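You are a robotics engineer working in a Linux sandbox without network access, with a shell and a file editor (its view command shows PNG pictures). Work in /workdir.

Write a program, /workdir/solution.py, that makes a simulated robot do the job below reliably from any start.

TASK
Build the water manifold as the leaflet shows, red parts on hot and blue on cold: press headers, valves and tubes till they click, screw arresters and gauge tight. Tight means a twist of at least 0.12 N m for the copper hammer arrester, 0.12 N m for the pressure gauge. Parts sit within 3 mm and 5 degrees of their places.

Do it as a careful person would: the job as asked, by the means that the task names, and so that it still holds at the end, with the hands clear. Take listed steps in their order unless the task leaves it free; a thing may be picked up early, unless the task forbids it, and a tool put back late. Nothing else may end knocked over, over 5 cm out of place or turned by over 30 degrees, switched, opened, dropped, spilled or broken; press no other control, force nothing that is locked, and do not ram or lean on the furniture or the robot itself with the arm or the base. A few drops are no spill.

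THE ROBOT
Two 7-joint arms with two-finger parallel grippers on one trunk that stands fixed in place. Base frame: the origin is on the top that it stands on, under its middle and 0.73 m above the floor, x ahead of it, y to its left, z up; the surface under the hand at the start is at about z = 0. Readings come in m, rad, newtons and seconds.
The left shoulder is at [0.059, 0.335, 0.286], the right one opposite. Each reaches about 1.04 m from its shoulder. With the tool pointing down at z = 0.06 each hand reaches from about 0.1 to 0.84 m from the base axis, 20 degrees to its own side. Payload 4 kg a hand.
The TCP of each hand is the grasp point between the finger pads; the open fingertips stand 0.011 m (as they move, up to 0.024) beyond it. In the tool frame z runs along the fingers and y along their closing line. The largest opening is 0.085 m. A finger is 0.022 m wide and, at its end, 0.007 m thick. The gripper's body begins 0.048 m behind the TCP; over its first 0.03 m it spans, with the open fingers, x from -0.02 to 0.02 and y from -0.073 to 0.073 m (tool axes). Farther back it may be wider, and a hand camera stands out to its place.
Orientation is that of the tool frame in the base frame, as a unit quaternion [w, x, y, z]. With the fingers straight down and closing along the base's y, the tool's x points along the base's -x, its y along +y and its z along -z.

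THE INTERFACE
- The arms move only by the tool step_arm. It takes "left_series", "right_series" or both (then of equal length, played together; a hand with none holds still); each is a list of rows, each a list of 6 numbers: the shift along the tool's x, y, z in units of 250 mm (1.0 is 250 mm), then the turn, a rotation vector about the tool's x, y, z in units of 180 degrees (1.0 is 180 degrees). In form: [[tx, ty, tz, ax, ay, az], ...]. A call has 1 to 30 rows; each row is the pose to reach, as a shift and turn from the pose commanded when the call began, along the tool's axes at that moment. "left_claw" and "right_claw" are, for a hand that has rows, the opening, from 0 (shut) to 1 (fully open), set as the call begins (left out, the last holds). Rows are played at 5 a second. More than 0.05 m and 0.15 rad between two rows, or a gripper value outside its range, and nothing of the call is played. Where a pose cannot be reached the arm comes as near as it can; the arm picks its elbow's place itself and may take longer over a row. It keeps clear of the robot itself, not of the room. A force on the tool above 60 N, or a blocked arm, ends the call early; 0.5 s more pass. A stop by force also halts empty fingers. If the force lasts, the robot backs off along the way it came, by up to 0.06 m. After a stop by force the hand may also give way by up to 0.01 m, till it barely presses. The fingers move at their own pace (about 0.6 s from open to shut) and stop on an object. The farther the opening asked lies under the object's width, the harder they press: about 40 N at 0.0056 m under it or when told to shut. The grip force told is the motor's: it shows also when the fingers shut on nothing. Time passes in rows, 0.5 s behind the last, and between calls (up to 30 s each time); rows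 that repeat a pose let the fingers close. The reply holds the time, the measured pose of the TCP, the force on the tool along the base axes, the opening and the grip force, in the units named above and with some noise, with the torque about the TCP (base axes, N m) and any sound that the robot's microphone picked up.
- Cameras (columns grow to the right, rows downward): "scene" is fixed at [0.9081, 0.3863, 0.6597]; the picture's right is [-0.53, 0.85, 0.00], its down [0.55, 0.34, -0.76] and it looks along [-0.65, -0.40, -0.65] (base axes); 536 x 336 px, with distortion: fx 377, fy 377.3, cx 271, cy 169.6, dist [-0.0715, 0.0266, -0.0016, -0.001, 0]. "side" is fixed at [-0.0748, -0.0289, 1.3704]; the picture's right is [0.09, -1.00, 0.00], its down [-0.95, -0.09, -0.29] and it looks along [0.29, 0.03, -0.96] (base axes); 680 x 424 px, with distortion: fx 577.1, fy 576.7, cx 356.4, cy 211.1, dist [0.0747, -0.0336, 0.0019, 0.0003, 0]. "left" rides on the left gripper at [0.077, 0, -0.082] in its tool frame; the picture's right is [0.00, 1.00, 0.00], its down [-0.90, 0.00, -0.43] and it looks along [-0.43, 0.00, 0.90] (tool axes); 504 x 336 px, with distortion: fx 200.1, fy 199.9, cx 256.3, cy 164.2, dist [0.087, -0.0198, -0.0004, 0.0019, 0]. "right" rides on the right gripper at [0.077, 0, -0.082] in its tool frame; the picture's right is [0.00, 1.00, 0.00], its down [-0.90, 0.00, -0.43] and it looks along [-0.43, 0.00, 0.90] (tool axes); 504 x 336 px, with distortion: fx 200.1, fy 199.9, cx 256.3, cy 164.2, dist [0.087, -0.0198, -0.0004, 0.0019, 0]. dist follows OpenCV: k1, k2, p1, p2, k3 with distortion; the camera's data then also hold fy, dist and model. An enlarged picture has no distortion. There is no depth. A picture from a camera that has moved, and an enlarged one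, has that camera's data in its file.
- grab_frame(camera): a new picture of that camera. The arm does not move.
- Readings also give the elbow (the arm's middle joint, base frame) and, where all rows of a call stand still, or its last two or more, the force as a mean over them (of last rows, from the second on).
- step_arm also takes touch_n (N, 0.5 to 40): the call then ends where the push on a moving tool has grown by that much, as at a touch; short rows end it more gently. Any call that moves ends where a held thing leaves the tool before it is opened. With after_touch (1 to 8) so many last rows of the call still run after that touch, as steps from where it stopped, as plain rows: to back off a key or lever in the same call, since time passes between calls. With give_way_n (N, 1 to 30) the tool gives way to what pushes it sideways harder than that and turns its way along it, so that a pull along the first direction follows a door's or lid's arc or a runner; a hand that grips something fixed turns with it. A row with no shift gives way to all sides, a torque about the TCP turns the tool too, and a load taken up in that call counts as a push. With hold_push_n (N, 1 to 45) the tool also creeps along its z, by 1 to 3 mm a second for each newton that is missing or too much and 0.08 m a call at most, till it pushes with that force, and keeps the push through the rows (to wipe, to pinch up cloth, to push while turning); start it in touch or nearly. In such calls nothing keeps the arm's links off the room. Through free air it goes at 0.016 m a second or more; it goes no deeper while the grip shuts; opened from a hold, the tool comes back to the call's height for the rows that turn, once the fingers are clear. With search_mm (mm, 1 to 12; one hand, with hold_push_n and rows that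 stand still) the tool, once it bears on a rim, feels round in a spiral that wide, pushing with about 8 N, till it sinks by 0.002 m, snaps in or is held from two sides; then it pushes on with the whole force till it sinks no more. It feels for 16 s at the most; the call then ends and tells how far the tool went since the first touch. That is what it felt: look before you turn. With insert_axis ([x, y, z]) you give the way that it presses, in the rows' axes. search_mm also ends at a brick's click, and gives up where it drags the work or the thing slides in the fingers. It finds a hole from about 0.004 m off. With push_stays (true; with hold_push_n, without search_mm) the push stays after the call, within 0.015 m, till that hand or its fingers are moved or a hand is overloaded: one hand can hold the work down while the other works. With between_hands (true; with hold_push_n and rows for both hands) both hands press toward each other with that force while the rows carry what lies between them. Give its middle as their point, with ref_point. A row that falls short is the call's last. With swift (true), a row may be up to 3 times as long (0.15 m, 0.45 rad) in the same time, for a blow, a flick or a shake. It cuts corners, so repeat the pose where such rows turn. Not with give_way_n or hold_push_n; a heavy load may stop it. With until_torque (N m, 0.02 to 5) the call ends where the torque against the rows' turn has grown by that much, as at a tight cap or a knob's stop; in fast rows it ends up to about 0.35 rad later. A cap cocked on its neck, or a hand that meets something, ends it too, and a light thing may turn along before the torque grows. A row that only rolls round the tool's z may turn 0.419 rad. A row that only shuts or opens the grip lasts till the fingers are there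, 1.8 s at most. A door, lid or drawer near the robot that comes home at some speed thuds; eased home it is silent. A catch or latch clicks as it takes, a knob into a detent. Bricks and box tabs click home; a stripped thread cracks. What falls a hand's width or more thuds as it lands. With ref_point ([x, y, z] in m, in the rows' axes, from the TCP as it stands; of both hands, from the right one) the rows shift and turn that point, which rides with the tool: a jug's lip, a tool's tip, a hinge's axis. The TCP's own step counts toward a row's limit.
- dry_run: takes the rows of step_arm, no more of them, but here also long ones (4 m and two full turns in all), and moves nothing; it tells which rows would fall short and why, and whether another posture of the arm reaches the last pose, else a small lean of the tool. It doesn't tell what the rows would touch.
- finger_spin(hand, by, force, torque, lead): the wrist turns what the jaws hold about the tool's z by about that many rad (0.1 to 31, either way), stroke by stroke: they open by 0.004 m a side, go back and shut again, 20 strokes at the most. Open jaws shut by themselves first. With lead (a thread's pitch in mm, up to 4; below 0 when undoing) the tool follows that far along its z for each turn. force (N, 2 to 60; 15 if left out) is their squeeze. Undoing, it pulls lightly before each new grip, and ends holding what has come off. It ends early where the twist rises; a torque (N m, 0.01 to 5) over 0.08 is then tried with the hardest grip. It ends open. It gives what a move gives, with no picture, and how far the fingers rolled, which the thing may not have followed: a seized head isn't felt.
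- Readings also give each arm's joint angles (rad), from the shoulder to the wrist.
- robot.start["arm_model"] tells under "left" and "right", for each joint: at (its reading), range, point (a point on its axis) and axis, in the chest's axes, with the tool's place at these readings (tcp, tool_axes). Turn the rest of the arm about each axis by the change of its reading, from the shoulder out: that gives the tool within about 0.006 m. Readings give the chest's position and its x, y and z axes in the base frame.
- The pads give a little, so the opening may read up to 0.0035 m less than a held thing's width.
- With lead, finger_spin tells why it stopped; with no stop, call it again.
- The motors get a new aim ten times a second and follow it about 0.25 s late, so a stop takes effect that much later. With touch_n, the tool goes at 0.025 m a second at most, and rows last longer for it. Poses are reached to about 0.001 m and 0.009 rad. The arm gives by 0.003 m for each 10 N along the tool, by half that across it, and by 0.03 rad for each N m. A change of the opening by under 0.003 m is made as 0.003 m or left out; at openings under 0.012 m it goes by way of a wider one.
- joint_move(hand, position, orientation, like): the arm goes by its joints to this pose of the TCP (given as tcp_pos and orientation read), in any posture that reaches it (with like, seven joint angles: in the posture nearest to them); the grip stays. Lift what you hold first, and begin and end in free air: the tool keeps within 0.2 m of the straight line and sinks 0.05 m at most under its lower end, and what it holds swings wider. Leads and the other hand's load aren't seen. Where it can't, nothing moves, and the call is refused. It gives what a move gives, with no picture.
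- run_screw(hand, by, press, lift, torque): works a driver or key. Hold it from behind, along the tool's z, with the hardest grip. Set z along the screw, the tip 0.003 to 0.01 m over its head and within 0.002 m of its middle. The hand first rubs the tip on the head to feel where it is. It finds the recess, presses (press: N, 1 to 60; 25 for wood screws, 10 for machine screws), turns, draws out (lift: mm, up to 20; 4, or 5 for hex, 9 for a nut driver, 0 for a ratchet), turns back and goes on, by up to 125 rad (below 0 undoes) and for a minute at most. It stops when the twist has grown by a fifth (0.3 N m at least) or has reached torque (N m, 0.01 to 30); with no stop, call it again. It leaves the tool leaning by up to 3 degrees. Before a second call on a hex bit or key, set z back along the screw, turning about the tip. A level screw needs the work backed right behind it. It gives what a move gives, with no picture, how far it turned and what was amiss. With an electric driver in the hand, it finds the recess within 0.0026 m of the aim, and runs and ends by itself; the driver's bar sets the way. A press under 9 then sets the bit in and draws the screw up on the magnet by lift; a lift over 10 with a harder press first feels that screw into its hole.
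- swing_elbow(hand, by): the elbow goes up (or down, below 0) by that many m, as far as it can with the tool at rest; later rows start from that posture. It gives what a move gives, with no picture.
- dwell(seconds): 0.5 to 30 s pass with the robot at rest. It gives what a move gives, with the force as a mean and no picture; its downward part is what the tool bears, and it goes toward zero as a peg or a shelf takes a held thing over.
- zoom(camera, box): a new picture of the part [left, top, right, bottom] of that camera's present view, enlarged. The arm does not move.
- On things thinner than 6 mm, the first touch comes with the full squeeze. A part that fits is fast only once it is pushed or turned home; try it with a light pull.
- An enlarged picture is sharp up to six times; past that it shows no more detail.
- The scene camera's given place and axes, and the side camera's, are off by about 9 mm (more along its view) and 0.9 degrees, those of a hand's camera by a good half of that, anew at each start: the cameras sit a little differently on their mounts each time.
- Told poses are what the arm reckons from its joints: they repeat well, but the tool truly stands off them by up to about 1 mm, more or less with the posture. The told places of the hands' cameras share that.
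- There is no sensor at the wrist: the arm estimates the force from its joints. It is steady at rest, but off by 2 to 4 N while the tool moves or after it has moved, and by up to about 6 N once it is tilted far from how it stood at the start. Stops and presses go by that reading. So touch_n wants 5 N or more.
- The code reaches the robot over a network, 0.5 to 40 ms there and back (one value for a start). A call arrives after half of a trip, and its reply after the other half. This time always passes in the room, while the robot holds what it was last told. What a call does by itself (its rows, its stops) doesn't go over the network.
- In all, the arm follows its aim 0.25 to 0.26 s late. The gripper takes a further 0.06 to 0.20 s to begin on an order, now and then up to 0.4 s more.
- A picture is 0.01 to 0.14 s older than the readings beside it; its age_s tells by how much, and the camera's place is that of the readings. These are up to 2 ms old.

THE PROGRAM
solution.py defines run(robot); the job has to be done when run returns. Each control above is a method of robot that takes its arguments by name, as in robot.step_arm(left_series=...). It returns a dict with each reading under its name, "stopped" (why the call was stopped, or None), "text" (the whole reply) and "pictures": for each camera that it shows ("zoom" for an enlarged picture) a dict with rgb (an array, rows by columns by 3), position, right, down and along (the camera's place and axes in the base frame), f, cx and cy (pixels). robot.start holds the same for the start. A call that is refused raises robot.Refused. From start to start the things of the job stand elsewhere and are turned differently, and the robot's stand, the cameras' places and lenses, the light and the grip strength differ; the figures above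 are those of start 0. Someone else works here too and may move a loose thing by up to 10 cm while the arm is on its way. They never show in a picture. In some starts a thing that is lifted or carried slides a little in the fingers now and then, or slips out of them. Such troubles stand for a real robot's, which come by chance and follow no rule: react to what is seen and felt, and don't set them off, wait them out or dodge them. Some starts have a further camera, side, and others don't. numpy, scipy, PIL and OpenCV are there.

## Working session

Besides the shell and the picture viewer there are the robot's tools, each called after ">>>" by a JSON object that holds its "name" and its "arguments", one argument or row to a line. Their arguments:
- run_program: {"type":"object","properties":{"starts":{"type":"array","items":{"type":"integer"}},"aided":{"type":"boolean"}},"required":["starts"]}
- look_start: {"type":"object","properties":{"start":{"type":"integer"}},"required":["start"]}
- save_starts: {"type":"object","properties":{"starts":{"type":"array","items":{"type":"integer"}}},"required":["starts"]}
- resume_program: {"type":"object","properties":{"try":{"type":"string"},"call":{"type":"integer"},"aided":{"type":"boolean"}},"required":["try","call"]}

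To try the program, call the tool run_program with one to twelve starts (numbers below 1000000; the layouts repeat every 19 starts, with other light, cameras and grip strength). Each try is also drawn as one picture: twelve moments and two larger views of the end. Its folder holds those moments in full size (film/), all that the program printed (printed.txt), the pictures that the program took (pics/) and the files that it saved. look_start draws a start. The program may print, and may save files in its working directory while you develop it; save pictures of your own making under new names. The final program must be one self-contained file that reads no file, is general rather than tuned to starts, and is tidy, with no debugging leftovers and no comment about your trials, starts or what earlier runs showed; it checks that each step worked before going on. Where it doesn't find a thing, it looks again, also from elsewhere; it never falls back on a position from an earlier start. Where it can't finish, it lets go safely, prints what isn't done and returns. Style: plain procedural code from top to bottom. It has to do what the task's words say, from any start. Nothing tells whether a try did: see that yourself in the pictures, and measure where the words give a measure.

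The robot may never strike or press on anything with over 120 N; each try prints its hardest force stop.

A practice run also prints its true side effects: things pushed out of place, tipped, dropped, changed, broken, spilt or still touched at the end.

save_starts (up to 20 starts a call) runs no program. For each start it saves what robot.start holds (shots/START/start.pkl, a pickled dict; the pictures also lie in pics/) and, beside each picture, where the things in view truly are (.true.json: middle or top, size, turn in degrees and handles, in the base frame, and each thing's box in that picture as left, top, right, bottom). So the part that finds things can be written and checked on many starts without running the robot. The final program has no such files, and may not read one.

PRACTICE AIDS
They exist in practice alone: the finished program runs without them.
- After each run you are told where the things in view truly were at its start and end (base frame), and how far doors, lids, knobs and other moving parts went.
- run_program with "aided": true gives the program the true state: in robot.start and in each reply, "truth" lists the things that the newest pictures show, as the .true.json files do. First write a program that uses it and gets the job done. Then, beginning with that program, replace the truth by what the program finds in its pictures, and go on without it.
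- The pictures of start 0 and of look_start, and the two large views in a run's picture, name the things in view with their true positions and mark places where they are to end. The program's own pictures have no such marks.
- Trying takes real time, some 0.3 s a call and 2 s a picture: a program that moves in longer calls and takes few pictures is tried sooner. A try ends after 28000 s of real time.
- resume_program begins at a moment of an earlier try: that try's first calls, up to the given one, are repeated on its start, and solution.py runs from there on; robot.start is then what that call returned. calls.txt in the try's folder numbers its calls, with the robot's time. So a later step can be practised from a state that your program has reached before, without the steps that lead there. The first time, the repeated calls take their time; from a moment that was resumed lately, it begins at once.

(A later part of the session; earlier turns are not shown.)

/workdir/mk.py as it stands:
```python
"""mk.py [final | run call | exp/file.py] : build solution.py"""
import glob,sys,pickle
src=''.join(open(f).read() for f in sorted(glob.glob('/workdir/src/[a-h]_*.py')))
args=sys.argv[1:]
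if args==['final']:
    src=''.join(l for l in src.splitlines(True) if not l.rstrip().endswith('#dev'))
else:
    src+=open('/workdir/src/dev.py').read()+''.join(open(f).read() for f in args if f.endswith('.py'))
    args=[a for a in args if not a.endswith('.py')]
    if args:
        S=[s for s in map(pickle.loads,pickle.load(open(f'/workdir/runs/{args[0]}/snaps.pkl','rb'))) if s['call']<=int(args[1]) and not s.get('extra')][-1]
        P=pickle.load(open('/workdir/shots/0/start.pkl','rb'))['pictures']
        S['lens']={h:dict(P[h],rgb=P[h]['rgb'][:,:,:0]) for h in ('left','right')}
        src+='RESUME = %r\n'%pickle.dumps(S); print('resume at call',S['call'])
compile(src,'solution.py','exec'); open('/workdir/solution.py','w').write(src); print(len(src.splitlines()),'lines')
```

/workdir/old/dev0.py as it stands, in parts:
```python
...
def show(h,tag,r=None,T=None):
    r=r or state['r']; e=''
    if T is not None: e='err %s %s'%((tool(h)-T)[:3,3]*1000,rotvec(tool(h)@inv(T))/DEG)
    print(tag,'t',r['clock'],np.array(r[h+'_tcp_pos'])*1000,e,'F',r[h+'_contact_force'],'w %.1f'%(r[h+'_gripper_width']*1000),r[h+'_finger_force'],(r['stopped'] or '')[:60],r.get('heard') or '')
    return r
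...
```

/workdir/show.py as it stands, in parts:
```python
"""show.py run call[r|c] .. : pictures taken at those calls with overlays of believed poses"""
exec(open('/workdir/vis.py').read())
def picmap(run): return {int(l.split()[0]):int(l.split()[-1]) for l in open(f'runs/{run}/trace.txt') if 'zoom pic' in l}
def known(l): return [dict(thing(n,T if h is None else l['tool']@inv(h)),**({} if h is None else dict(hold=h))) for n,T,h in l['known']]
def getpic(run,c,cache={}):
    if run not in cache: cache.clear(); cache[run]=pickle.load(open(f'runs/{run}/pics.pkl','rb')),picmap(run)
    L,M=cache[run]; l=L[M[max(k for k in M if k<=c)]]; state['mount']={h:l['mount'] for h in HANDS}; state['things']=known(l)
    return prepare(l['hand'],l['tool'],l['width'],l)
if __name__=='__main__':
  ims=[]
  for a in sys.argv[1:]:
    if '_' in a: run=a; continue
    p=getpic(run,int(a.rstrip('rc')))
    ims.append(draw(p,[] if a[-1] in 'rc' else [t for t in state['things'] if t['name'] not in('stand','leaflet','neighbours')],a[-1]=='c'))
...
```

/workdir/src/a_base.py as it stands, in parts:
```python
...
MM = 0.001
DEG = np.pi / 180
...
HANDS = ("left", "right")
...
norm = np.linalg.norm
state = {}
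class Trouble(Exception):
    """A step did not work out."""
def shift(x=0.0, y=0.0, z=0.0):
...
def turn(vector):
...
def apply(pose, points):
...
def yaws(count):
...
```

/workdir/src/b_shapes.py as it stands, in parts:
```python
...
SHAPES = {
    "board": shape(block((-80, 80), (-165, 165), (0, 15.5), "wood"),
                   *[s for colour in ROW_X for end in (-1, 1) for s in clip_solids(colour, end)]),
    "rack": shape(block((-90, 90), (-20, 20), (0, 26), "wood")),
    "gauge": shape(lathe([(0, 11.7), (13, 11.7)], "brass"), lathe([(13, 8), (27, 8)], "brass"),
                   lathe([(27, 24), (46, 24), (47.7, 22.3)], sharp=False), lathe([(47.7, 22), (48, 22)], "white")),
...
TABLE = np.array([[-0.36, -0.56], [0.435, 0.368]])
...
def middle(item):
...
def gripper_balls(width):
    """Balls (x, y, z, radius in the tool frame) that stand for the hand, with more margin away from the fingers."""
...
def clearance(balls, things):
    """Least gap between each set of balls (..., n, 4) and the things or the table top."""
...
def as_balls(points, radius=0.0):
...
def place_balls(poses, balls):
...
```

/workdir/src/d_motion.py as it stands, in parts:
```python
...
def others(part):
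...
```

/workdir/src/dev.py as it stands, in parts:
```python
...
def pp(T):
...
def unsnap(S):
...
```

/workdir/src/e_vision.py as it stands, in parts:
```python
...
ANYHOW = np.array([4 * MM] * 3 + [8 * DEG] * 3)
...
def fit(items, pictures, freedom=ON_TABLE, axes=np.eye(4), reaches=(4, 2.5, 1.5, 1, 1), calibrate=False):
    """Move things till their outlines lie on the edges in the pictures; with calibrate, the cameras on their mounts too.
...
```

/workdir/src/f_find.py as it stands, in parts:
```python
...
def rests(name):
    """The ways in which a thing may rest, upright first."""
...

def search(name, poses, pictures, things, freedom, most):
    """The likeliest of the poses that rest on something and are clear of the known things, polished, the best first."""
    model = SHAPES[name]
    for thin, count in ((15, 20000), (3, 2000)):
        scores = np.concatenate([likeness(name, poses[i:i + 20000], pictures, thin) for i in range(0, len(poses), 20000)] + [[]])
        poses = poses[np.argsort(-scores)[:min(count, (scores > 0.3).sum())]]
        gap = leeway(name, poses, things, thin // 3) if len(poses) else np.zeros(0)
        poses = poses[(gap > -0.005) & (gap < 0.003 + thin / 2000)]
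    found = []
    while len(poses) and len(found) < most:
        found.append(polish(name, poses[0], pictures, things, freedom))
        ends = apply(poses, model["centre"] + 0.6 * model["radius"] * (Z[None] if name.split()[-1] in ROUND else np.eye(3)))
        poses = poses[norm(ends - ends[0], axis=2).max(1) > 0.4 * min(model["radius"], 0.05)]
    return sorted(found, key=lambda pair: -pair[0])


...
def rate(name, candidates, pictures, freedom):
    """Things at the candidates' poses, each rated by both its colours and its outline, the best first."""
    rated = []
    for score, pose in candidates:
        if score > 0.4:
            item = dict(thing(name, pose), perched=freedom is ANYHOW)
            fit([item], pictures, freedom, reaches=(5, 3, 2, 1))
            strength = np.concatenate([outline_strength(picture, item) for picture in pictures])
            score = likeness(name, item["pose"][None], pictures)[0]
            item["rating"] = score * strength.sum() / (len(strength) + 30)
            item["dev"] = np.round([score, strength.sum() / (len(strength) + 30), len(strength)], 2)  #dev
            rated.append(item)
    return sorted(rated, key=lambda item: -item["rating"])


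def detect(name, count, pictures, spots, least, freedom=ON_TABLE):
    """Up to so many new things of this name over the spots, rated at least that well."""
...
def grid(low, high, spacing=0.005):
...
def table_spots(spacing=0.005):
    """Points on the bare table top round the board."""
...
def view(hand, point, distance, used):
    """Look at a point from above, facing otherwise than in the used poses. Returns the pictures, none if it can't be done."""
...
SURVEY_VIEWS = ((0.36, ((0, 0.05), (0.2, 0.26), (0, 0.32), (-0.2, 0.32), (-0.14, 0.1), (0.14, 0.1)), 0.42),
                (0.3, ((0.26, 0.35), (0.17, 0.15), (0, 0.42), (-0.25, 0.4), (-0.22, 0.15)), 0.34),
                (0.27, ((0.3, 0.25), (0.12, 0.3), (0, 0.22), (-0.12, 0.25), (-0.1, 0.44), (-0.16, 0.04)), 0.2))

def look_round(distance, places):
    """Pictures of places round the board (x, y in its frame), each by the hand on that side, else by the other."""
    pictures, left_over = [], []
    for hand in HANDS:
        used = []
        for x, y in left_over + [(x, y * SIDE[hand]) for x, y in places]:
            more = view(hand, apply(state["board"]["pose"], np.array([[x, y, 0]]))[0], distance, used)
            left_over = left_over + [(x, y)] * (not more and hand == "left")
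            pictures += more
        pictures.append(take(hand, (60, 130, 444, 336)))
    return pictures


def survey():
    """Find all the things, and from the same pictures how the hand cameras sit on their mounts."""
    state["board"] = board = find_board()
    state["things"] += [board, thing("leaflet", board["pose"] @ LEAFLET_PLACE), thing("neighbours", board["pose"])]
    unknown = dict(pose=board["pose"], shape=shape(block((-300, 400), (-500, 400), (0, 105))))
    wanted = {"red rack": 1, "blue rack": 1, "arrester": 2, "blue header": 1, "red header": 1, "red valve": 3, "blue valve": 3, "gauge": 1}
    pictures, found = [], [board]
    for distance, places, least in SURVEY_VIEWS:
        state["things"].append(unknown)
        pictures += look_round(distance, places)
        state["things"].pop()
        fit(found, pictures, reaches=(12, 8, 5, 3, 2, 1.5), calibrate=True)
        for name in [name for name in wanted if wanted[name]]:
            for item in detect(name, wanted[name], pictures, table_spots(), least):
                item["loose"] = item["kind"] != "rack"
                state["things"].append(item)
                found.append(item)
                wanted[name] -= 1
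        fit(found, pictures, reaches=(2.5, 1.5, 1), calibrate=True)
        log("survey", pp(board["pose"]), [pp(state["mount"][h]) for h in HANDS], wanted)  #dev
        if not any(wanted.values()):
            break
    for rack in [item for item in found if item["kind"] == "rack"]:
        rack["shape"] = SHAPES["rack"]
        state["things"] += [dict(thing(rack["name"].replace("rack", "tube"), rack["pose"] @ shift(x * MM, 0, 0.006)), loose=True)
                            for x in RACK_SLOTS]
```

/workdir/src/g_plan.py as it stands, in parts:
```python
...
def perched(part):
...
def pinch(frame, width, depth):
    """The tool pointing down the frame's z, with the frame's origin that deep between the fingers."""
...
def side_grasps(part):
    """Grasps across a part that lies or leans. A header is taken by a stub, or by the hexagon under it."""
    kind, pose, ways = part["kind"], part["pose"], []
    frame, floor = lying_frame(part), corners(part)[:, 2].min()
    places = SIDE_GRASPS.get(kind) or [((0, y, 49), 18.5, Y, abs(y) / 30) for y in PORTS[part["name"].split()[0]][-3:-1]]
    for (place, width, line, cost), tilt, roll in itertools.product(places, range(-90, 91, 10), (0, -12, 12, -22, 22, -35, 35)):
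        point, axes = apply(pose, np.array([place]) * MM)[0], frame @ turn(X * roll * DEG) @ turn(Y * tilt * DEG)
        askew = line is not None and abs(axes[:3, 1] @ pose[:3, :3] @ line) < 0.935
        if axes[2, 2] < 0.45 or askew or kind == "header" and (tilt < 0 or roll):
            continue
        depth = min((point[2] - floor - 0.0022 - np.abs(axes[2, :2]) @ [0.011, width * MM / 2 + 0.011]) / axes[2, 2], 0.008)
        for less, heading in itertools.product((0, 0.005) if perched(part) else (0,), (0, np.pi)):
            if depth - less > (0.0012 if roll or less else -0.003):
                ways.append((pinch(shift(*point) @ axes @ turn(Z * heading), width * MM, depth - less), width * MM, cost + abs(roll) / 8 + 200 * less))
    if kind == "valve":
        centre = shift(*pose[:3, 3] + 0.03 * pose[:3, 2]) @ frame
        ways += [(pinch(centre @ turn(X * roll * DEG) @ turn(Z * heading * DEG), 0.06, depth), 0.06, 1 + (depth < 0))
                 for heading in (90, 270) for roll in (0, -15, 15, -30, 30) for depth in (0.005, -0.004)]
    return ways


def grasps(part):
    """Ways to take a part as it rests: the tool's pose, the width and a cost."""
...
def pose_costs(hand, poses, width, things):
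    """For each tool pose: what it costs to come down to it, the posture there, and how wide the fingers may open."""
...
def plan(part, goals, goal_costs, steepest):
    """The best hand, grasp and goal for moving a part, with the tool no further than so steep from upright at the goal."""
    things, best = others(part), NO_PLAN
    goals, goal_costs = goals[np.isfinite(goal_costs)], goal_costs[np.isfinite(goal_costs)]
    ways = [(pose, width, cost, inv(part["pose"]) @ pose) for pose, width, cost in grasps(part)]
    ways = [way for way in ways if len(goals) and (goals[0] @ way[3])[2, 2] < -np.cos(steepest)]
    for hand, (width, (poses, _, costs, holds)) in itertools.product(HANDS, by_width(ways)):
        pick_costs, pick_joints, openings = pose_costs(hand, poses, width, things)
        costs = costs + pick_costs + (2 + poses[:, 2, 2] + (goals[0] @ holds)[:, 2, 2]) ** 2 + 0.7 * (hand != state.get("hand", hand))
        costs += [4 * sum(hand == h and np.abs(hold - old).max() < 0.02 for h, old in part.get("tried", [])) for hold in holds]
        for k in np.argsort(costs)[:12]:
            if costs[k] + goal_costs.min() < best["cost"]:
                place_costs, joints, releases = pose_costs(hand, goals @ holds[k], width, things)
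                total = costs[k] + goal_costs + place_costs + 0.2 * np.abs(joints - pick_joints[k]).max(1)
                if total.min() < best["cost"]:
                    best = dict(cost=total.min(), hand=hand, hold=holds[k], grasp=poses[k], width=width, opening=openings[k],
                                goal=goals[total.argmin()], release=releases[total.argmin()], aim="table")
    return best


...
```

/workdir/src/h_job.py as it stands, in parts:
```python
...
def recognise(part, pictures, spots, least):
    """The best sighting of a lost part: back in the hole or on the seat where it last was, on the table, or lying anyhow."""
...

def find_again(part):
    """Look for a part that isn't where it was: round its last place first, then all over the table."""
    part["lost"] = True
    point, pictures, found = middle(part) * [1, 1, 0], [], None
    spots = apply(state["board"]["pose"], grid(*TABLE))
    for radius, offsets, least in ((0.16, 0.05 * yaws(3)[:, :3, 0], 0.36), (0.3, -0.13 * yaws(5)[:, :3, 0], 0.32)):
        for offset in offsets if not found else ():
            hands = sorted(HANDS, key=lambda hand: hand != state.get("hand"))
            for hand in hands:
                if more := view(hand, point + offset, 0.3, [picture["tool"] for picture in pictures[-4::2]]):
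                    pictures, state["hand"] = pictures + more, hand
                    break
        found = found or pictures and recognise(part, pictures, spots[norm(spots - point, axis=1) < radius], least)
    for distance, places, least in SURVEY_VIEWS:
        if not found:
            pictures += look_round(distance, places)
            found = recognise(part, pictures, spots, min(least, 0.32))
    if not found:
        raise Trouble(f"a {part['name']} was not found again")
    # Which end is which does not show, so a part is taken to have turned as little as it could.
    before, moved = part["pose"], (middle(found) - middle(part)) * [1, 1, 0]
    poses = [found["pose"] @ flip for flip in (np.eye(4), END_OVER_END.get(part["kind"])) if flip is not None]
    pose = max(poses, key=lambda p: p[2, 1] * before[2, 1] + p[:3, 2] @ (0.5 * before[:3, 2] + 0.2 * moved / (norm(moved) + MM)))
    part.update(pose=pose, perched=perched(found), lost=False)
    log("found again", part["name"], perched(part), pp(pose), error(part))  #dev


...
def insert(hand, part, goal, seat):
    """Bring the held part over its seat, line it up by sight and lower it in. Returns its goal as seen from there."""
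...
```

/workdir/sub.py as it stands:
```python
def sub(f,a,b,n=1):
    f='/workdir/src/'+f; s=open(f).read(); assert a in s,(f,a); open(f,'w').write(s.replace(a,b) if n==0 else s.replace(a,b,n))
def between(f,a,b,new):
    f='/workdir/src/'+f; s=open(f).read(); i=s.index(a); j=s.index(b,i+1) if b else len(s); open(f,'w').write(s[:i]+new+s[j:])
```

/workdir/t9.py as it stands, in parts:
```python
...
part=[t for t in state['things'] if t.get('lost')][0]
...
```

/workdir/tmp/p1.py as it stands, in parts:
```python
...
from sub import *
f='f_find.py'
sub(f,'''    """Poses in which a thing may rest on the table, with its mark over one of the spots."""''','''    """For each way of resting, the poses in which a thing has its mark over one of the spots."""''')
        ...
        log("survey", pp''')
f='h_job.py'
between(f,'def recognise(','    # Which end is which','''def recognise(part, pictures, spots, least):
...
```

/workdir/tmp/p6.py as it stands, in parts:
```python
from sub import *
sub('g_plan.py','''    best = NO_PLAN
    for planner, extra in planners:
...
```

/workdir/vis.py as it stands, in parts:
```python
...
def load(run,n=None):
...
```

View /workdir/tmp/o.png

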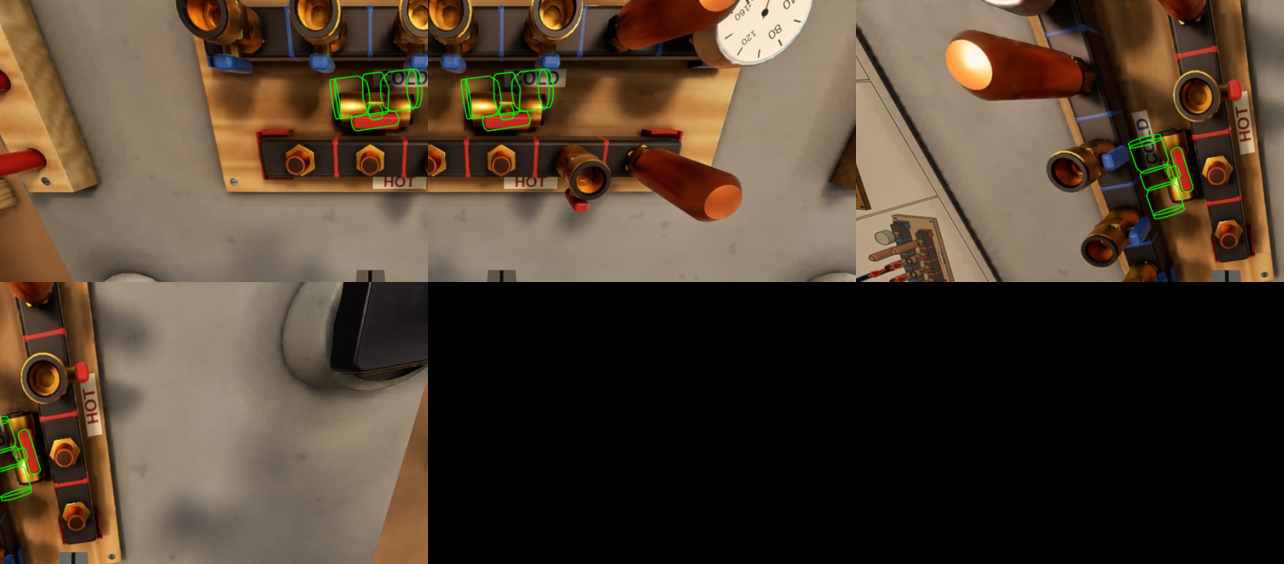

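```bash
cd /workdir && cat > tmp/p2.py <<'E'
import sys; sys.path.insert(0,'/workdir')
from sub import *
f='f_find.py'
sub(f,'''def search(name,''','''def lowness(name, poses):
    """How likely a fallen thing is to have stayed that high above the table or the board, from 0 to 1."""
    centres = apply(poses, SHAPES[name]["centre"][None])
    floor = np.where(clearance(as_balls(centres * [1, 1, 0] + 0.012 * Z), [state["board"]]) < 0.005, 0.0155, 0)
    least = min(apply(rest, SHAPES[name]["centre"][None])[0, 2] for rest in rests(name))
    return np.exp(-np.maximum(centres[:, 0, 2] - floor - least - 0.006, 0) / 0.08)


def search(name,''')
sub(f,'''        poses = poses[np.argsort(-scores)[:min(''','''        scores = scores * lowness(name, poses) if freedom is ANYHOW and len(poses) else scores
        poses = poses[np.argsort(-scores)[:min(''')
sub(f,'''            item["rating"] = score * strength.sum() / (len(strength) + 30)
''','''            item["rating"] = score * strength.sum() / (len(strength) + 30) * (lowness(name, item["pose"][None])[0] if perched(item) else 1)
''')
sub(f,'''        for name in [name for name in wanted if wanted[name]]:
            for item in detect(name, wanted[name], pictures, table_spots(), least):
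                item["loose"] = item["kind"] != "rack"
                state["things"].append(item)
                found.append(item)
                wanted[name] -= 1
        fit(found, pictures, reaches=(2.5, 1.5, 1), calibrate=True)
''','''        for bar in (0.5, least):
            for name in [name for name in wanted if wanted[name]]:
                for item in detect(name, wanted[name], pictures, table_spots(), bar):
                    item["loose"] = item["kind"] != "rack"
                    state["things"].append(item)
                    found.append(item)
                    wanted[name] -= 1
            fit(found, pictures, reaches=(2.5, 1.5, 1), calibrate=True)
''')
sub(f,'''def look_round(''','''def look_at(points, distance):
    """Pictures of the points, each facing another way, by the hand that is at work or else by the other."""
    pictures, used = [], []
    for point in points:
        for hand in sorted(HANDS, key=lambda hand: hand != state.get("hand")):
            if more := view(hand, point, distance, used):
                pictures, state["hand"] = pictures + more, hand
                break
    return pictures


def look_round(''')
f='h_job.py'
between(f,'def find_again(','    # Which end is which','''def find_again(part):
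    """Look for a part that isn't where it was: round its last place first, then all over the table, and closer where in doubt."""
    part["lost"] = True
    point, pictures, spots = middle(part) * [1, 1, 0], [], apply(state["board"]["pose"], grid(*TABLE))
    rounds = [(functools.partial(look_at, point + 0.05 * yaws(3)[:, :3, 0], 0.3), 0.16, 0.36),
              (functools.partial(look_at, point - 0.13 * yaws(5)[:, :3, 0], 0.3), 0.3, 0.33)]
    rounds += [(functools.partial(look_round, distance, places), 2, min(least, 0.32)) for distance, places, least in SURVEY_VIEWS]
    for look, radius, least in rounds:
        pictures += look()
        found = pictures and recognise(part, pictures, spots[norm(spots - point, axis=1) < radius], 0.2)
        if found and found["rating"] < 0.5:
            closer = look_at([middle(found)] * 3, 0.24) or pictures
            found = recognise(part, closer, spots[norm((spots - middle(found))[:, :2], axis=1) < 0.07], least)
        if found:
            break
    else:
        raise Trouble(f"a {part['name']} was not found again")
''')
E
python tmp/p2.py && python mk.py && (python t4.py 15 18 > tmp/a.txt 2>&1 &  python t9.py 017_start9 473 479 plan > tmp/b.txt 2>&1; wait); cut -c1-400 tmp/a.txt | head -20; grep -v cand tmp/b.txt | cut -c1-200 | head;  grep cand tmp/b.txt | head -5
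```

```text
1753 lines
15 | bhL0 rhL4> rhL13> rhL17> rhL21> rhL26> rhL30> rhL34> rhL38> rhL42> rhL47> rhL51> rhL55> rhL59> rhL63> rhL68> rhL72> rhL76> rhL80> rhL84> rhL89> rhL93> rhL97> rhNONE rhNONE rhNONE FAIL(red header) ggR2 aaR5> aaL1 aaL2> aaL1 bvR14~ bvL2> bvL0 bvL8~ bvL2> bvL1 bvL3> bvL0 rvL8~ rvL4> rvL4 rvL2> rvL2 rvL4> rvL1 btL0 btL0 btL0 rtL1 rtL1 rtL0 40s
18 rvL16P | bhL0 rhL10 ggL0 aaR5> aaL1 aaL7~ aaL2> aaL1 bvL6> bvL0 bvL3> bvL1 bvL8~ bvL4> bvL0 rvL7~ rvL7~ rvL2> rvL4 rvL2> rvL2 rvL2> rvL1 btL0 btL0 btL0 rtL1 rtL1 rtL0 27s
   0 1215.6 found red valve 0.365 (274.6 81.1 29.8 | -146.4 -81.8 -125.5) [  0.54   0.69 790.  ]
   0 1215.6 sightings [(np.float64(0.37), True, '')] 33.84597563743591
plan_standing inf None None False 0s
plan_shifting inf None None False 1s
plan_pushing inf None None False 0s
plan_fetching inf None None False 0s
   0 1215.6    cand red valve 0.365 [  0.54   0.69 790.  ] -2.793 (274.6 81.1 29.8 | -146.4 -81.8 -125.5)
   0 1215.6    cand red valve 0.364 [  0.59   0.65 721.  ] -8.495 (284.3 79.9 30.5 | 178.5 -52.3 -88.6)
   0 1215.6    cand red valve 0.360 [  0.58   0.65 702.  ] -8.765 (284.1 80.2 32.2 | -178.1 -54.8 -93.8)
   0 1215.6    cand red valve 0.359 [  0.58   0.64 722.  ] -8.169 (283.9 19.9 31.1 | 179.0 -52.3 90.8)
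   0 1215.6    cand red valve 0.339 [  0.55   0.61 794.  ] -9.386 (283.4 21.0 27.4 | -176.1 -70.1 95.6)
```

```bash
cd /workdir && cat > tmp/p3.py <<'E'
import sys; sys.path.insert(0,'/workdir')
from sub import *
f='g_plan.py'
sub(f,'for k in np.argsort(costs)[:12]:','for k in np.argsort(costs)[:12 + 150 // len(goals)]:')
sub(f,'''        ways += [(pinch(centre @ turn(X * roll * DEG) @ turn(Z * heading * DEG), 0.06, depth), 0.06, 1 + (depth < 0))
                 for heading in (90, 270) for roll in (0, -15, 15, -30, 30) for depth in (0.005, -0.004)]''',
'''        ways += [(pinch(centre @ turn(X * roll * DEG) @ shift(y=aside) @ turn(Z * heading * DEG), 0.06, depth), 0.06, 1 + (depth < 0) + 200 * abs(aside))
                 for heading in (90, 270) for roll in (0, -8, 8, -16, 16, -30, 30) for depth in (0.005, -0.004) for aside in (0, -0.006, 0.006)]''')
E
python tmp/p3.py; cat > tmp/d3.py <<'E'
exec(open('/workdir/show.py').read().split("if __name__")[0])
run,c0='017_start9',473
S=[s for s in map(pickle.loads,pickle.load(open(f'runs/{run}/snaps.pkl','rb'))) if s['call']<=c0 and not s.get('extra')][-1]
unsnap(S); state['readings']=S['readings']
part=[t for t in state['things'] if t.get('lost')][0]
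for x in (274.6,278.5,283):
    T=shift(x*MM,.0811,.0298); T[:3,:3]=Rotation.from_euler('ZYX',[-146.4,-81.8,-125.5],degrees=True).as_matrix()
    part.update(pose=T,perched=True,lost=False)
    W=[w for w in grasps(part) if w[1]==0.06]; poses=np.array([w[0] for w in W])
    g=clearance(place_balls(poses,gripper_balls(0.067)),others(part)); print(x,np.sort(g)[-6:]*1000,[pose_costs(h,poses,0.06,others(part))[0].min() for h in HANDS])
    B=place_balls(poses[g.argmax()][None],gripper_balls(0.067))[0]; c=clearance(B[:,None],others(part)); print(pp(poses[g.argmax()]),(gripper_balls(.067)[c.argmin()]*1000).round(),(B[c.argmin()]*1000).round())
    for planner in (plan_standing,plan_shifting,plan_pushing,plan_fetching):
        t0=time.time(); m=planner(part,state['board']['pose']@shift(-0.043,0.03,0.052)); print(planner.__name__,m['cost'],m.get('hand'),m.get('width'),'grasp' in m and pp(m['grasp']),'%.0fs'%(time.time()-t0))
E
(python t4.py 15 18 > tmp/a.txt 2>&1 &  python tmp/d3.py > tmp/b.txt 2>&1; wait); cut -c1-400 tmp/a.txt tmp/b.txt
```

```text
15 | bhL0 rhL4> rhL3 ggR2 aaR5> aaL1 aaL2> aaL1 bvR14~ bvL2> bvL0 bvL8~ bvL2> bvL1 bvL3> bvL0 rvL7~ rvL4> rvL4 rvL2> rvL2 rvL3> rvL1 btL0 btL0 btL0 rtL1 rtL1 rtL0 29s
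18 rvL16P | bhL0 rhL10 ggL0 aaR5> aaL1 aaL7~ aaL2> aaL1 bvL6> bvL0 bvL3> bvL1 bvL8~ bvL4> bvL0 rvL7~ rvL7~ rvL2> rvL4 rvL2> rvL2 rvL2> rvL1 btL0 btL0 btL0 rtL1 rtL1 rtL0 30s
274.6 [1.453 1.453 3.01  3.01  3.152 3.152] [np.float64(2.9757100403455654), np.float64(2.974455648019476)]
(279.7 49.9 41.1 | 178.4 0.0 175.2) [  0. -23. -69.  22.] [279.  21. 108.  22.]
plan_standing inf None None False 0s
plan_shifting 7.085846712635013 right 0.06 (279.7 49.9 41.1 | 178.4 0.0 175.2) 2s
plan_pushing inf None None False 0s
plan_fetching 7.001694861130776 right 0.06 (279.7 49.9 41.1 | 178.4 0.0 175.2) 1s
278.5 [2.241 2.241 2.527 2.527 3.521 3.521] [np.float64(1.5938485019273327), np.float64(1.6012116672881056)]
(274.8 49.4 50.7 | 179.0 -8.0 175.2) [  0. -23. -69.  22.] [284.  21. 117.  22.]
plan_standing inf None None False 0s
plan_shifting 6.721547944837814 right 0.06 (274.8 49.4 50.7 | 179.0 -8.0 175.2) 2s
plan_pushing inf None None False 0s
plan_fetching 6.6331882138895395 right 0.06 (274.8 49.4 50.7 | 179.0 -8.0 175.2) 1s
283 [0.886 0.886 0.986 0.986 1.102 1.102] [np.float64(inf), np.float64(inf)]
(276.1 49.5 50.1 | 178.4 0.0 175.2) [  9. -57. -55.  13.] [265. -11. 100.  13.]
plan_standing inf None None False 0s
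plan_shifting inf None None False 2s
plan_pushing inf None None False 0s
plan_fetching inf None None False 1s
```

```bash
cd /workdir && rm -f exp/drops.py && python mk.py
```

```text
1753 lines
```

>>> {"name": "run_program", "arguments": {
  "starts": [0,2,4,6,9,15],
  "aided": true
}}

```text
start 0: the program crashed; ended at 128 s after 53 calls; force stops 0; side effects: mf cold is still touched; picture: runs/018_start0/film.png
truly, at the start (base frame, m): hot water header middle [0.403, 0.028, 0.026], turned -85.0 degrees; cold water header middle [0.464, -0.006, 0.026], turned -91.0 degrees; copper hammer arrester middle [0.442, 0.195, 0.014], turned 163.0 degrees; copper hammer arrester middle [0.459, -0.339, 0.014], turned 33.0 degrees; pressure gauge middle [0.466, -0.203, 0.024], turned -47.0 degrees; blue handled valve middle [0.147, -0.116, 0.011], turned 0.0 degrees; blue handled valve middle [0.302, -0.165, 0.012], turned 56.0 degrees; blue handled valve middle [0.324, -0.369, 0.011], turned -10.0 degrees; red handled valve middle [0.127, 0.04, 0.011], turned 13.0 degrees; red handled valve middle [0.341, 0.262, 0.011], turned 71.0 degrees; red handled valve middle [0.497, 0.296, 0.011], turned -77.0 degrees; red tube middle [0.24, 0.342, 0.051], turned -90.0 degrees; red tube middle [0.3, 0.342, 0.051], turned -90.0 degrees; red tube middle [0.36, 0.342, 0.051], turned -90.0 degrees; blue tube middle [0.24, -0.288, 0.051], turned -90.0 degrees; blue tube middle [0.3, -0.288, 0.051], turned -90.0 degrees
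truly, at the end (base frame, m): hot water header middle [0.403, 0.028, 0.026], turned -85.0 degrees; cold water header middle [0.463, -0.006, 0.026], turned -91.0 degrees; copper hammer arrester middle [0.442, 0.195, 0.014], turned 163.0 degrees; copper hammer arrester middle [0.459, -0.339, 0.014], turned 33.0 degrees; pressure gauge middle [0.466, -0.203, 0.024], turned -47.0 degrees; blue handled valve middle [0.147, -0.116, 0.011], turned 0.0 degrees; blue handled valve middle [0.302, -0.165, 0.012], turned 56.0 degrees; blue handled valve middle [0.324, -0.369, 0.011], turned -10.0 degrees; red handled valve middle [0.127, 0.04, 0.011], turned 13.0 degrees; red handled valve middle [0.341, 0.262, 0.011], turned 71.0 degrees; red handled valve middle [0.497, 0.296, 0.011], turned -77.0 degrees; red tube middle [0.24, 0.342, 0.051], turned -90.0 degrees; red tube middle [0.3, 0.342, 0.051], turned -90.0 degrees; red tube middle [0.36, 0.342, 0.051], turned -90.0 degrees; blue tube middle [0.24, -0.288, 0.051], turned -90.0 degrees; blue tube middle [0.3, -0.288, 0.051], turned -90.0 degrees
Traceback (most recent call last):
  File "solution.py", line 1695, in run
    build()
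    ~~~~~^^
  File "solution.py", line 1680, in build
    done[label] = mount(name, done[seat], place)
                  ~~~~~^^^^^^^^^^^^^^^^^^^^^^^^^
  File "solution.py", line 1635, in mount
    carry_out(part, move_, seat)
    ~~~~~~~~~^^^^^^^^^^^^^^^^^^^
  File "solution.py", line 1593, in carry_out
    grip(hand, part, grasp, move_)
    ~~~~^^^^^^^^^^^^^^^^^^^^^^^^^^
  File "solution.py", line 1387, in grip
    part.update(hold=move_["hold"] @ shift(off[0], 0, off[2]), width=width, homes=[part["pose"]] * upright(part), perched=False)
                                                                                  ~~~~~~~~~~~~~~~^~~~~~~~~~~~~~~
TypeError: can't multiply sequence by non-int of type 'numpy.bool'

start 2: the program crashed; ended at 221 s after 91 calls; force stops 0; side effects: mf cold is still touched; picture: runs/018_start2/film.png
truly, at the start (base frame, m): hot water header middle [0.425, 0.054, 0.026], turned -88.0 degrees; cold water header middle [0.481, 0.037, 0.026], turned -91.0 degrees; copper hammer arrester middle [0.314, 0.217, 0.014], turned 12.0 degrees; copper hammer arrester middle [0.477, -0.142, 0.05], turned 101.0 degrees; pressure gauge middle [0.556, -0.267, 0.024], turned -177.0 degrees; blue handled valve middle [0.438, -0.295, 0.011], turned -6.0 degrees; blue handled valve middle [0.436, -0.192, 0.011], turned 12.0 degrees; blue handled valve middle [0.211, -0.415, 0.011], turned -43.0 degrees; red handled valve middle [0.416, 0.238, 0.011], turned 82.0 degrees; red handled valve middle [0.179, 0.117, 0.012], turned -35.0 degrees; red handled valve middle [0.544, 0.322, 0.011], turned -130.0 degrees; red tube middle [0.24, 0.342, 0.051], turned -90.0 degrees; red tube middle [0.3, 0.342, 0.051], turned -90.0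 degrees; red tube middle [0.36, 0.342, 0.051], turned -90.0 degrees; blue tube middle [0.24, -0.288, 0.051], turned -90.0 degrees; blue tube middle [0.3, -0.288, 0.051], turned -90.0 degrees
truly, at the end (base frame, m): hot water header middle [0.425, 0.054, 0.026], turned -88.0 degrees; cold water header middle [0.481, 0.038, 0.026], turned -91.0 degrees; copper hammer arrester middle [0.314, 0.217, 0.014], turned 12.0 degrees; copper hammer arrester middle [0.477, -0.142, 0.05], turned 101.0 degrees; pressure gauge middle [0.556, -0.267, 0.024], turned -177.0 degrees; blue handled valve middle [0.438, -0.295, 0.011], turned -6.0 degrees; blue handled valve middle [0.436, -0.192, 0.011], turned 12.0 degrees; blue handled valve middle [0.211, -0.415, 0.011], turned -43.0 degrees; red handled valve middle [0.416, 0.238, 0.011], turned 82.0 degrees; red handled valve middle [0.179, 0.117, 0.012], turned -35.0 degrees; red handled valve middle [0.544, 0.322, 0.011], turned -130.0 degrees; red tube middle [0.24, 0.342, 0.051], turned -90.0 degrees; red tube middle [0.3, 0.342, 0.051], turned -90.0 degrees; red tube middle [0.36, 0.342, 0.051], turned -90.0 degrees; blue tube middle [0.24, -0.288, 0.051], turned -90.0 degrees; blue tube middle [0.3, -0.288, 0.051], turned -90.0 degrees
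Traceback (most recent call last):
  File "solution.py", line 1695, in run
    build()
    ~~~~~^^
  File "solution.py", line 1680, in build
    done[label] = mount(name, done[seat], place)
                  ~~~~~^^^^^^^^^^^^^^^^^^^^^^^^^
  File "solution.py", line 1635, in mount
    carry_out(part, move_, seat)
    ~~~~~~~~~^^^^^^^^^^^^^^^^^^^
  File "solution.py", line 1593, in carry_out
    grip(hand, part, grasp, move_)
    ~~~~^^^^^^^^^^^^^^^^^^^^^^^^^^
  File "solution.py", line 1387, in grip
    part.update(hold=move_["hold"] @ shift(off[0], 0, off[2]), width=width, homes=[part["pose"]] * upright(part), perched=False)
                                                                                  ~~~~~~~~~~~~~~~^~~~~~~~~~~~~~~
TypeError: can't multiply sequence by non-int of type 'numpy.bool'

start 4: the program crashed; ended at 228 s after 92 calls; force stops 0; side effects: mf cold is still touched; picture: runs/018_start4/film.png
truly, at the start (base frame, m): hot water header middle [0.405, 0.165, 0.015], turned 90.0 degrees; cold water header middle [0.471, 0.027, 0.026], turned -90.0 degrees; copper hammer arrester middle [0.565, 0.324, 0.014], turned 162.0 degrees; copper hammer arrester middle [0.265, -0.35, 0.014], turned -12.0 degrees; pressure gauge middle [0.509, -0.355, 0.024], turned 130.0 degrees; blue handled valve middle [0.172, -0.054, 0.011], turned -72.0 degrees; blue handled valve middle [0.048, -0.106, 0.011], turned -110.0 degrees; blue handled valve middle [0.304, -0.165, 0.012], turned 47.0 degrees; red handled valve middle [0.189, 0.353, 0.012], turned 5.0 degrees; red handled valve middle [0.149, 0.153, 0.011], turned 90.0 degrees; red handled valve middle [0.119, 0.237, 0.011], turned 4.0 degrees; red tube middle [0.24,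 0.342, 0.051], turned -90.0 degrees; red tube middle [0.3, 0.342, 0.051], turned -90.0 degrees; red tube middle [0.36, 0.342, 0.051], turned -90.0 degrees; blue tube middle [0.24, -0.288, 0.051], turned -90.0 degrees; blue tube middle [0.3, -0.288, 0.051], turned -90.0 degrees
truly, at the end (base frame, m): hot water header middle [0.405, 0.165, 0.015], turned 90.0 degrees; cold water header middle [0.47, 0.027, 0.026], turned -90.0 degrees; copper hammer arrester middle [0.565, 0.324, 0.014], turned 162.0 degrees; copper hammer arrester middle [0.265, -0.35, 0.014], turned -12.0 degrees; pressure gauge middle [0.509, -0.355, 0.024], turned 130.0 degrees; blue handled valve middle [0.172, -0.054, 0.011], turned -72.0 degrees; blue handled valve middle [0.048, -0.106, 0.011], turned -110.0 degrees; blue handled valve middle [0.304, -0.165, 0.012], turned 47.0 degrees; red handled valve middle [0.189, 0.353, 0.012], turned 5.0 degrees; red handled valve middle [0.149, 0.153, 0.011], turned 90.0 degrees; red handled valve middle [0.119, 0.237, 0.011], turned 4.0 degrees; red tube middle [0.24, 0.342, 0.051], turned -90.0 degrees; red tube middle [0.3, 0.342, 0.051], turned -90.0 degrees; red tube middle [0.36, 0.342, 0.051], turned -90.0 degrees; blue tube middle [0.24, -0.288, 0.051], turned -90.0 degrees; blue tube middle [0.3, -0.288, 0.051], turned -90.0 degrees
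Traceback (most recent call last):
  File "solution.py", line 1695, in run
    build()
    ~~~~~^^
  File "solution.py", line 1680, in build
    done[label] = mount(name, done[seat], place)
                  ~~~~~^^^^^^^^^^^^^^^^^^^^^^^^^
  File "solution.py", line 1635, in mount
    carry_out(part, move_, seat)
    ~~~~~~~~~^^^^^^^^^^^^^^^^^^^
  File "solution.py", line 1593, in carry_out
    grip(hand, part, grasp, move_)
    ~~~~^^^^^^^^^^^^^^^^^^^^^^^^^^
  File "solution.py", line 1387, in grip
    part.update(hold=move_["hold"] @ shift(off[0], 0, off[2]), width=width, homes=[part["pose"]] * upright(part), perched=False)
                                                                                  ~~~~~~~~~~~~~~~^~~~~~~~~~~~~~~
TypeError: can't multiply sequence by non-int of type 'numpy.bool'

start 6: the program crashed; ended at 127 s after 53 calls; force stops 0; side effects: mf cold is still touched; picture: runs/018_start6/film.png
truly, at the start (base frame, m): hot water header middle [0.408, 0.037, 0.026], turned -89.0 degrees; cold water header middle [0.456, 0.093, 0.026], turned -90.0 degrees; copper hammer arrester middle [0.266, 0.317, 0.014], turned 156.0 degrees; copper hammer arrester middle [0.475, -0.268, 0.014], turned 147.0 degrees; pressure gauge middle [0.296, -0.103, 0.024], turned -159.0 degrees; blue handled valve middle [0.462, -0.136, 0.011], turned -176.0 degrees; blue handled valve middle [0.311, -0.183, 0.011], turned 76.0 degrees; blue handled valve middle [0.171, -0.057, 0.011], turned 155.0 degrees; red handled valve middle [0.049, 0.195, 0.011], turned 177.0 degrees; red handled valve middle [0.371, 0.306, 0.011], turned 28.0 degrees; red handled valve middle [0.151, 0.266, 0.011], turned 15.0 degrees; red tube middle [0.24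, 0.392, 0.051], turned -90.0 degrees; red tube middle [0.3, 0.392, 0.051], turned -90.0 degrees; red tube middle [0.36, 0.392, 0.051], turned -90.0 degrees; blue tube middle [0.24, -0.238, 0.051], turned -90.0 degrees; blue tube middle [0.3, -0.238, 0.051], turned -90.0 degrees
truly, at the end (base frame, m): hot water header middle [0.408, 0.037, 0.026], turned -89.0 degrees; cold water header middle [0.455, 0.093, 0.026], turned -90.0 degrees; copper hammer arrester middle [0.266, 0.317, 0.014], turned 156.0 degrees; copper hammer arrester middle [0.475, -0.268, 0.014], turned 147.0 degrees; pressure gauge middle [0.296, -0.103, 0.024], turned -159.0 degrees; blue handled valve middle [0.462, -0.136, 0.011], turned -176.0 degrees; blue handled valve middle [0.311, -0.183, 0.011], turned 76.0 degrees; blue handled valve middle [0.171, -0.057, 0.011], turned 155.0 degrees; red handled valve middle [0.049, 0.195, 0.011], turned 177.0 degrees; red handled valve middle [0.371, 0.306, 0.011], turned 28.0 degrees; red handled valve middle [0.151, 0.266, 0.011], turned 15.0 degrees; red tube middle [0.24, 0.392, 0.051], turned -90.0 degrees; red tube middle [0.3, 0.392, 0.051], turned -90.0 degrees; red tube middle [0.36, 0.392, 0.051], turned -90.0 degrees; blue tube middle [0.24, -0.238, 0.051], turned -90.0 degrees; blue tube middle [0.3, -0.238, 0.051], turned -90.0 degrees
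Traceback (most recent call last):
  File "solution.py", line 1695, in run
    build()
    ~~~~~^^
  File "solution.py", line 1680, in build
    done[label] = mount(name, done[seat], place)
                  ~~~~~^^^^^^^^^^^^^^^^^^^^^^^^^
  File "solution.py", line 1635, in mount
    carry_out(part, move_, seat)
    ~~~~~~~~~^^^^^^^^^^^^^^^^^^^
  File "solution.py", line 1593, in carry_out
    grip(hand, part, grasp, move_)
    ~~~~^^^^^^^^^^^^^^^^^^^^^^^^^^
  File "solution.py", line 1387, in grip
    part.update(hold=move_["hold"] @ shift(off[0], 0, off[2]), width=width, homes=[part["pose"]] * upright(part), perched=False)
                                                                                  ~~~~~~~~~~~~~~~^~~~~~~~~~~~~~~
TypeError: can't multiply sequence by non-int of type 'numpy.bool'

start 9: the program crashed; ended at 226 s after 92 calls; force stops 0; side effects: mf cold is still touched; picture: runs/018_start9/film.png
truly, at the start (base frame, m): hot water header middle [0.39, 0.024, 0.026], turned -85.0 degrees; cold water header middle [0.471, 0.027, 0.026], turned -90.0 degrees; copper hammer arrester middle [0.322, 0.242, 0.014], turned 151.0 degrees; copper hammer arrester middle [0.352, -0.248, 0.014], turned 2.0 degrees; pressure gauge middle [0.444, -0.32, 0.024], turned 58.0 degrees; blue handled valve middle [0.27, -0.37, 0.011], turned -155.0 degrees; blue handled valve middle [0.374, -0.162, 0.013], turned 70.0 degrees; blue handled valve middle [0.214, -0.199, 0.011], turned 32.0 degrees; red handled valve middle [0.179, 0.324, 0.011], turned 70.0 degrees; red handled valve middle [0.141, 0.182, 0.011], turned -156.0 degrees; red handled valve middle [0.446, 0.335, 0.011], turned -32.0 degrees; red tube middle [0.24, 0.342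, 0.051], turned -90.0 degrees; red tube middle [0.3, 0.342, 0.051], turned -90.0 degrees; red tube middle [0.36, 0.342, 0.051], turned -90.0 degrees; blue tube middle [0.24, -0.288, 0.051], turned -90.0 degrees; blue tube middle [0.3, -0.288, 0.051], turned -90.0 degrees
truly, at the end (base frame, m): hot water header middle [0.39, 0.024, 0.026], turned -85.0 degrees; cold water header middle [0.471, 0.027, 0.026], turned -90.0 degrees; copper hammer arrester middle [0.322, 0.242, 0.014], turned 151.0 degrees; copper hammer arrester middle [0.352, -0.248, 0.014], turned 2.0 degrees; pressure gauge middle [0.444, -0.32, 0.024], turned 58.0 degrees; blue handled valve middle [0.27, -0.37, 0.011], turned -155.0 degrees; blue handled valve middle [0.374, -0.162, 0.013], turned 70.0 degrees; blue handled valve middle [0.214, -0.199, 0.011], turned 32.0 degrees; red handled valve middle [0.179, 0.324, 0.011], turned 70.0 degrees; red handled valve middle [0.141, 0.182, 0.011], turned -156.0 degrees; red handled valve middle [0.446, 0.335, 0.011], turned -32.0 degrees; red tube middle [0.24, 0.342, 0.051], turned -90.0 degrees; red tube middle [0.3, 0.342, 0.051], turned -90.0 degrees; red tube middle [0.36, 0.342, 0.051], turned -90.0 degrees; blue tube middle [0.24, -0.288, 0.051], turned -90.0 degrees; blue tube middle [0.3, -0.288, 0.051], turned -90.0 degrees
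Traceback (most recent call last):
  File "solution.py", line 1695, in run
    build()
    ~~~~~^^
  File "solution.py", line 1680, in build
    done[label] = mount(name, done[seat], place)
                  ~~~~~^^^^^^^^^^^^^^^^^^^^^^^^^
  File "solution.py", line 1635, in mount
    carry_out(part, move_, seat)
    ~~~~~~~~~^^^^^^^^^^^^^^^^^^^
  File "solution.py", line 1593, in carry_out
    grip(hand, part, grasp, move_)
    ~~~~^^^^^^^^^^^^^^^^^^^^^^^^^^
  File "solution.py", line 1387, in grip
    part.update(hold=move_["hold"] @ shift(off[0], 0, off[2]), width=width, homes=[part["pose"]] * upright(part), perched=False)
                                                                                  ~~~~~~~~~~~~~~~^~~~~~~~~~~~~~~
TypeError: can't multiply sequence by non-int of type 'numpy.bool'

start 15: the program crashed; ended at 163 s after 54 calls; force stops 0; side effects: mf cold is still touched; picture: runs/018_start15/film.png
truly, at the start (base frame, m): hot water header middle [0.407, 0.577, 0.015], turned -88.0 degrees; cold water header middle [0.487, 0.407, 0.026], turned -88.0 degrees; copper hammer arrester middle [0.477, 0.676, 0.014], turned -105.0 degrees; copper hammer arrester middle [0.347, 0.234, 0.014], turned -170.0 degrees; pressure gauge middle [0.1, 0.111, 0.024], turned 56.0 degrees; blue handled valve middle [0.143, 0.32, 0.011], turned 165.0 degrees; blue handled valve middle [0.096, 0.221, 0.011], turned -110.0 degrees; blue handled valve middle [0.464, 0.12, 0.011], turned -141.0 degrees; red handled valve middle [0.126, 0.479, 0.011], turned 20.0 degrees; red handled valve middle [0.172, 0.585, 0.011], turned 72.0 degrees; red handled valve middle [0.097, 0.691, 0.011], turned 25.0 degrees; red tube middle [0.24,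 0.742, 0.051], turned -90.0 degrees; red tube middle [0.3, 0.742, 0.051], turned -90.0 degrees; red tube middle [0.36, 0.742, 0.051], turned -90.0 degrees; blue tube middle [0.24, 0.112, 0.051], turned -90.0 degrees; blue tube middle [0.3, 0.112, 0.051], turned -90.0 degrees
truly, at the end (base frame, m): hot water header middle [0.407, 0.577, 0.015], turned -88.0 degrees; cold water header middle [0.487, 0.407, 0.026], turned -89.0 degrees; copper hammer arrester middle [0.477, 0.676, 0.014], turned -105.0 degrees; copper hammer arrester middle [0.347, 0.234, 0.014], turned -170.0 degrees; pressure gauge middle [0.1, 0.111, 0.024], turned 56.0 degrees; blue handled valve middle [0.143, 0.32, 0.011], turned 165.0 degrees; blue handled valve middle [0.096, 0.221, 0.011], turned -110.0 degrees; blue handled valve middle [0.464, 0.12, 0.011], turned -141.0 degrees; red handled valve middle [0.126, 0.479, 0.011], turned 20.0 degrees; red handled valve middle [0.172, 0.585, 0.011], turned 72.0 degrees; red handled valve middle [0.097, 0.691, 0.011], turned 25.0 degrees; red tube middle [0.24, 0.742, 0.051], turned -90.0 degrees; red tube middle [0.3, 0.742, 0.051], turned -90.0 degrees; red tube middle [0.36, 0.742, 0.051], turned -90.0 degrees; blue tube middle [0.24, 0.112, 0.051], turned -90.0 degrees; blue tube middle [0.3, 0.112, 0.051], turned -90.0 degrees
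Traceback (most recent call last):
  File "solution.py", line 1695, in run
    build()
    ~~~~~^^
  File "solution.py", line 1680, in build
    done[label] = mount(name, done[seat], place)
                  ~~~~~^^^^^^^^^^^^^^^^^^^^^^^^^
  File "solution.py", line 1635, in mount
    carry_out(part, move_, seat)
    ~~~~~~~~~^^^^^^^^^^^^^^^^^^^
  File "solution.py", line 1593, in carry_out
    grip(hand, part, grasp, move_)
    ~~~~^^^^^^^^^^^^^^^^^^^^^^^^^^
  File "solution.py", line 1387, in grip
    part.update(hold=move_["hold"] @ shift(off[0], 0, off[2]), width=width, homes=[part["pose"]] * upright(part), perched=False)
                                                                                  ~~~~~~~~~~~~~~~^~~~~~~~~~~~~~~
TypeError: can't multiply sequence by non-int of type 'numpy.bool'
```

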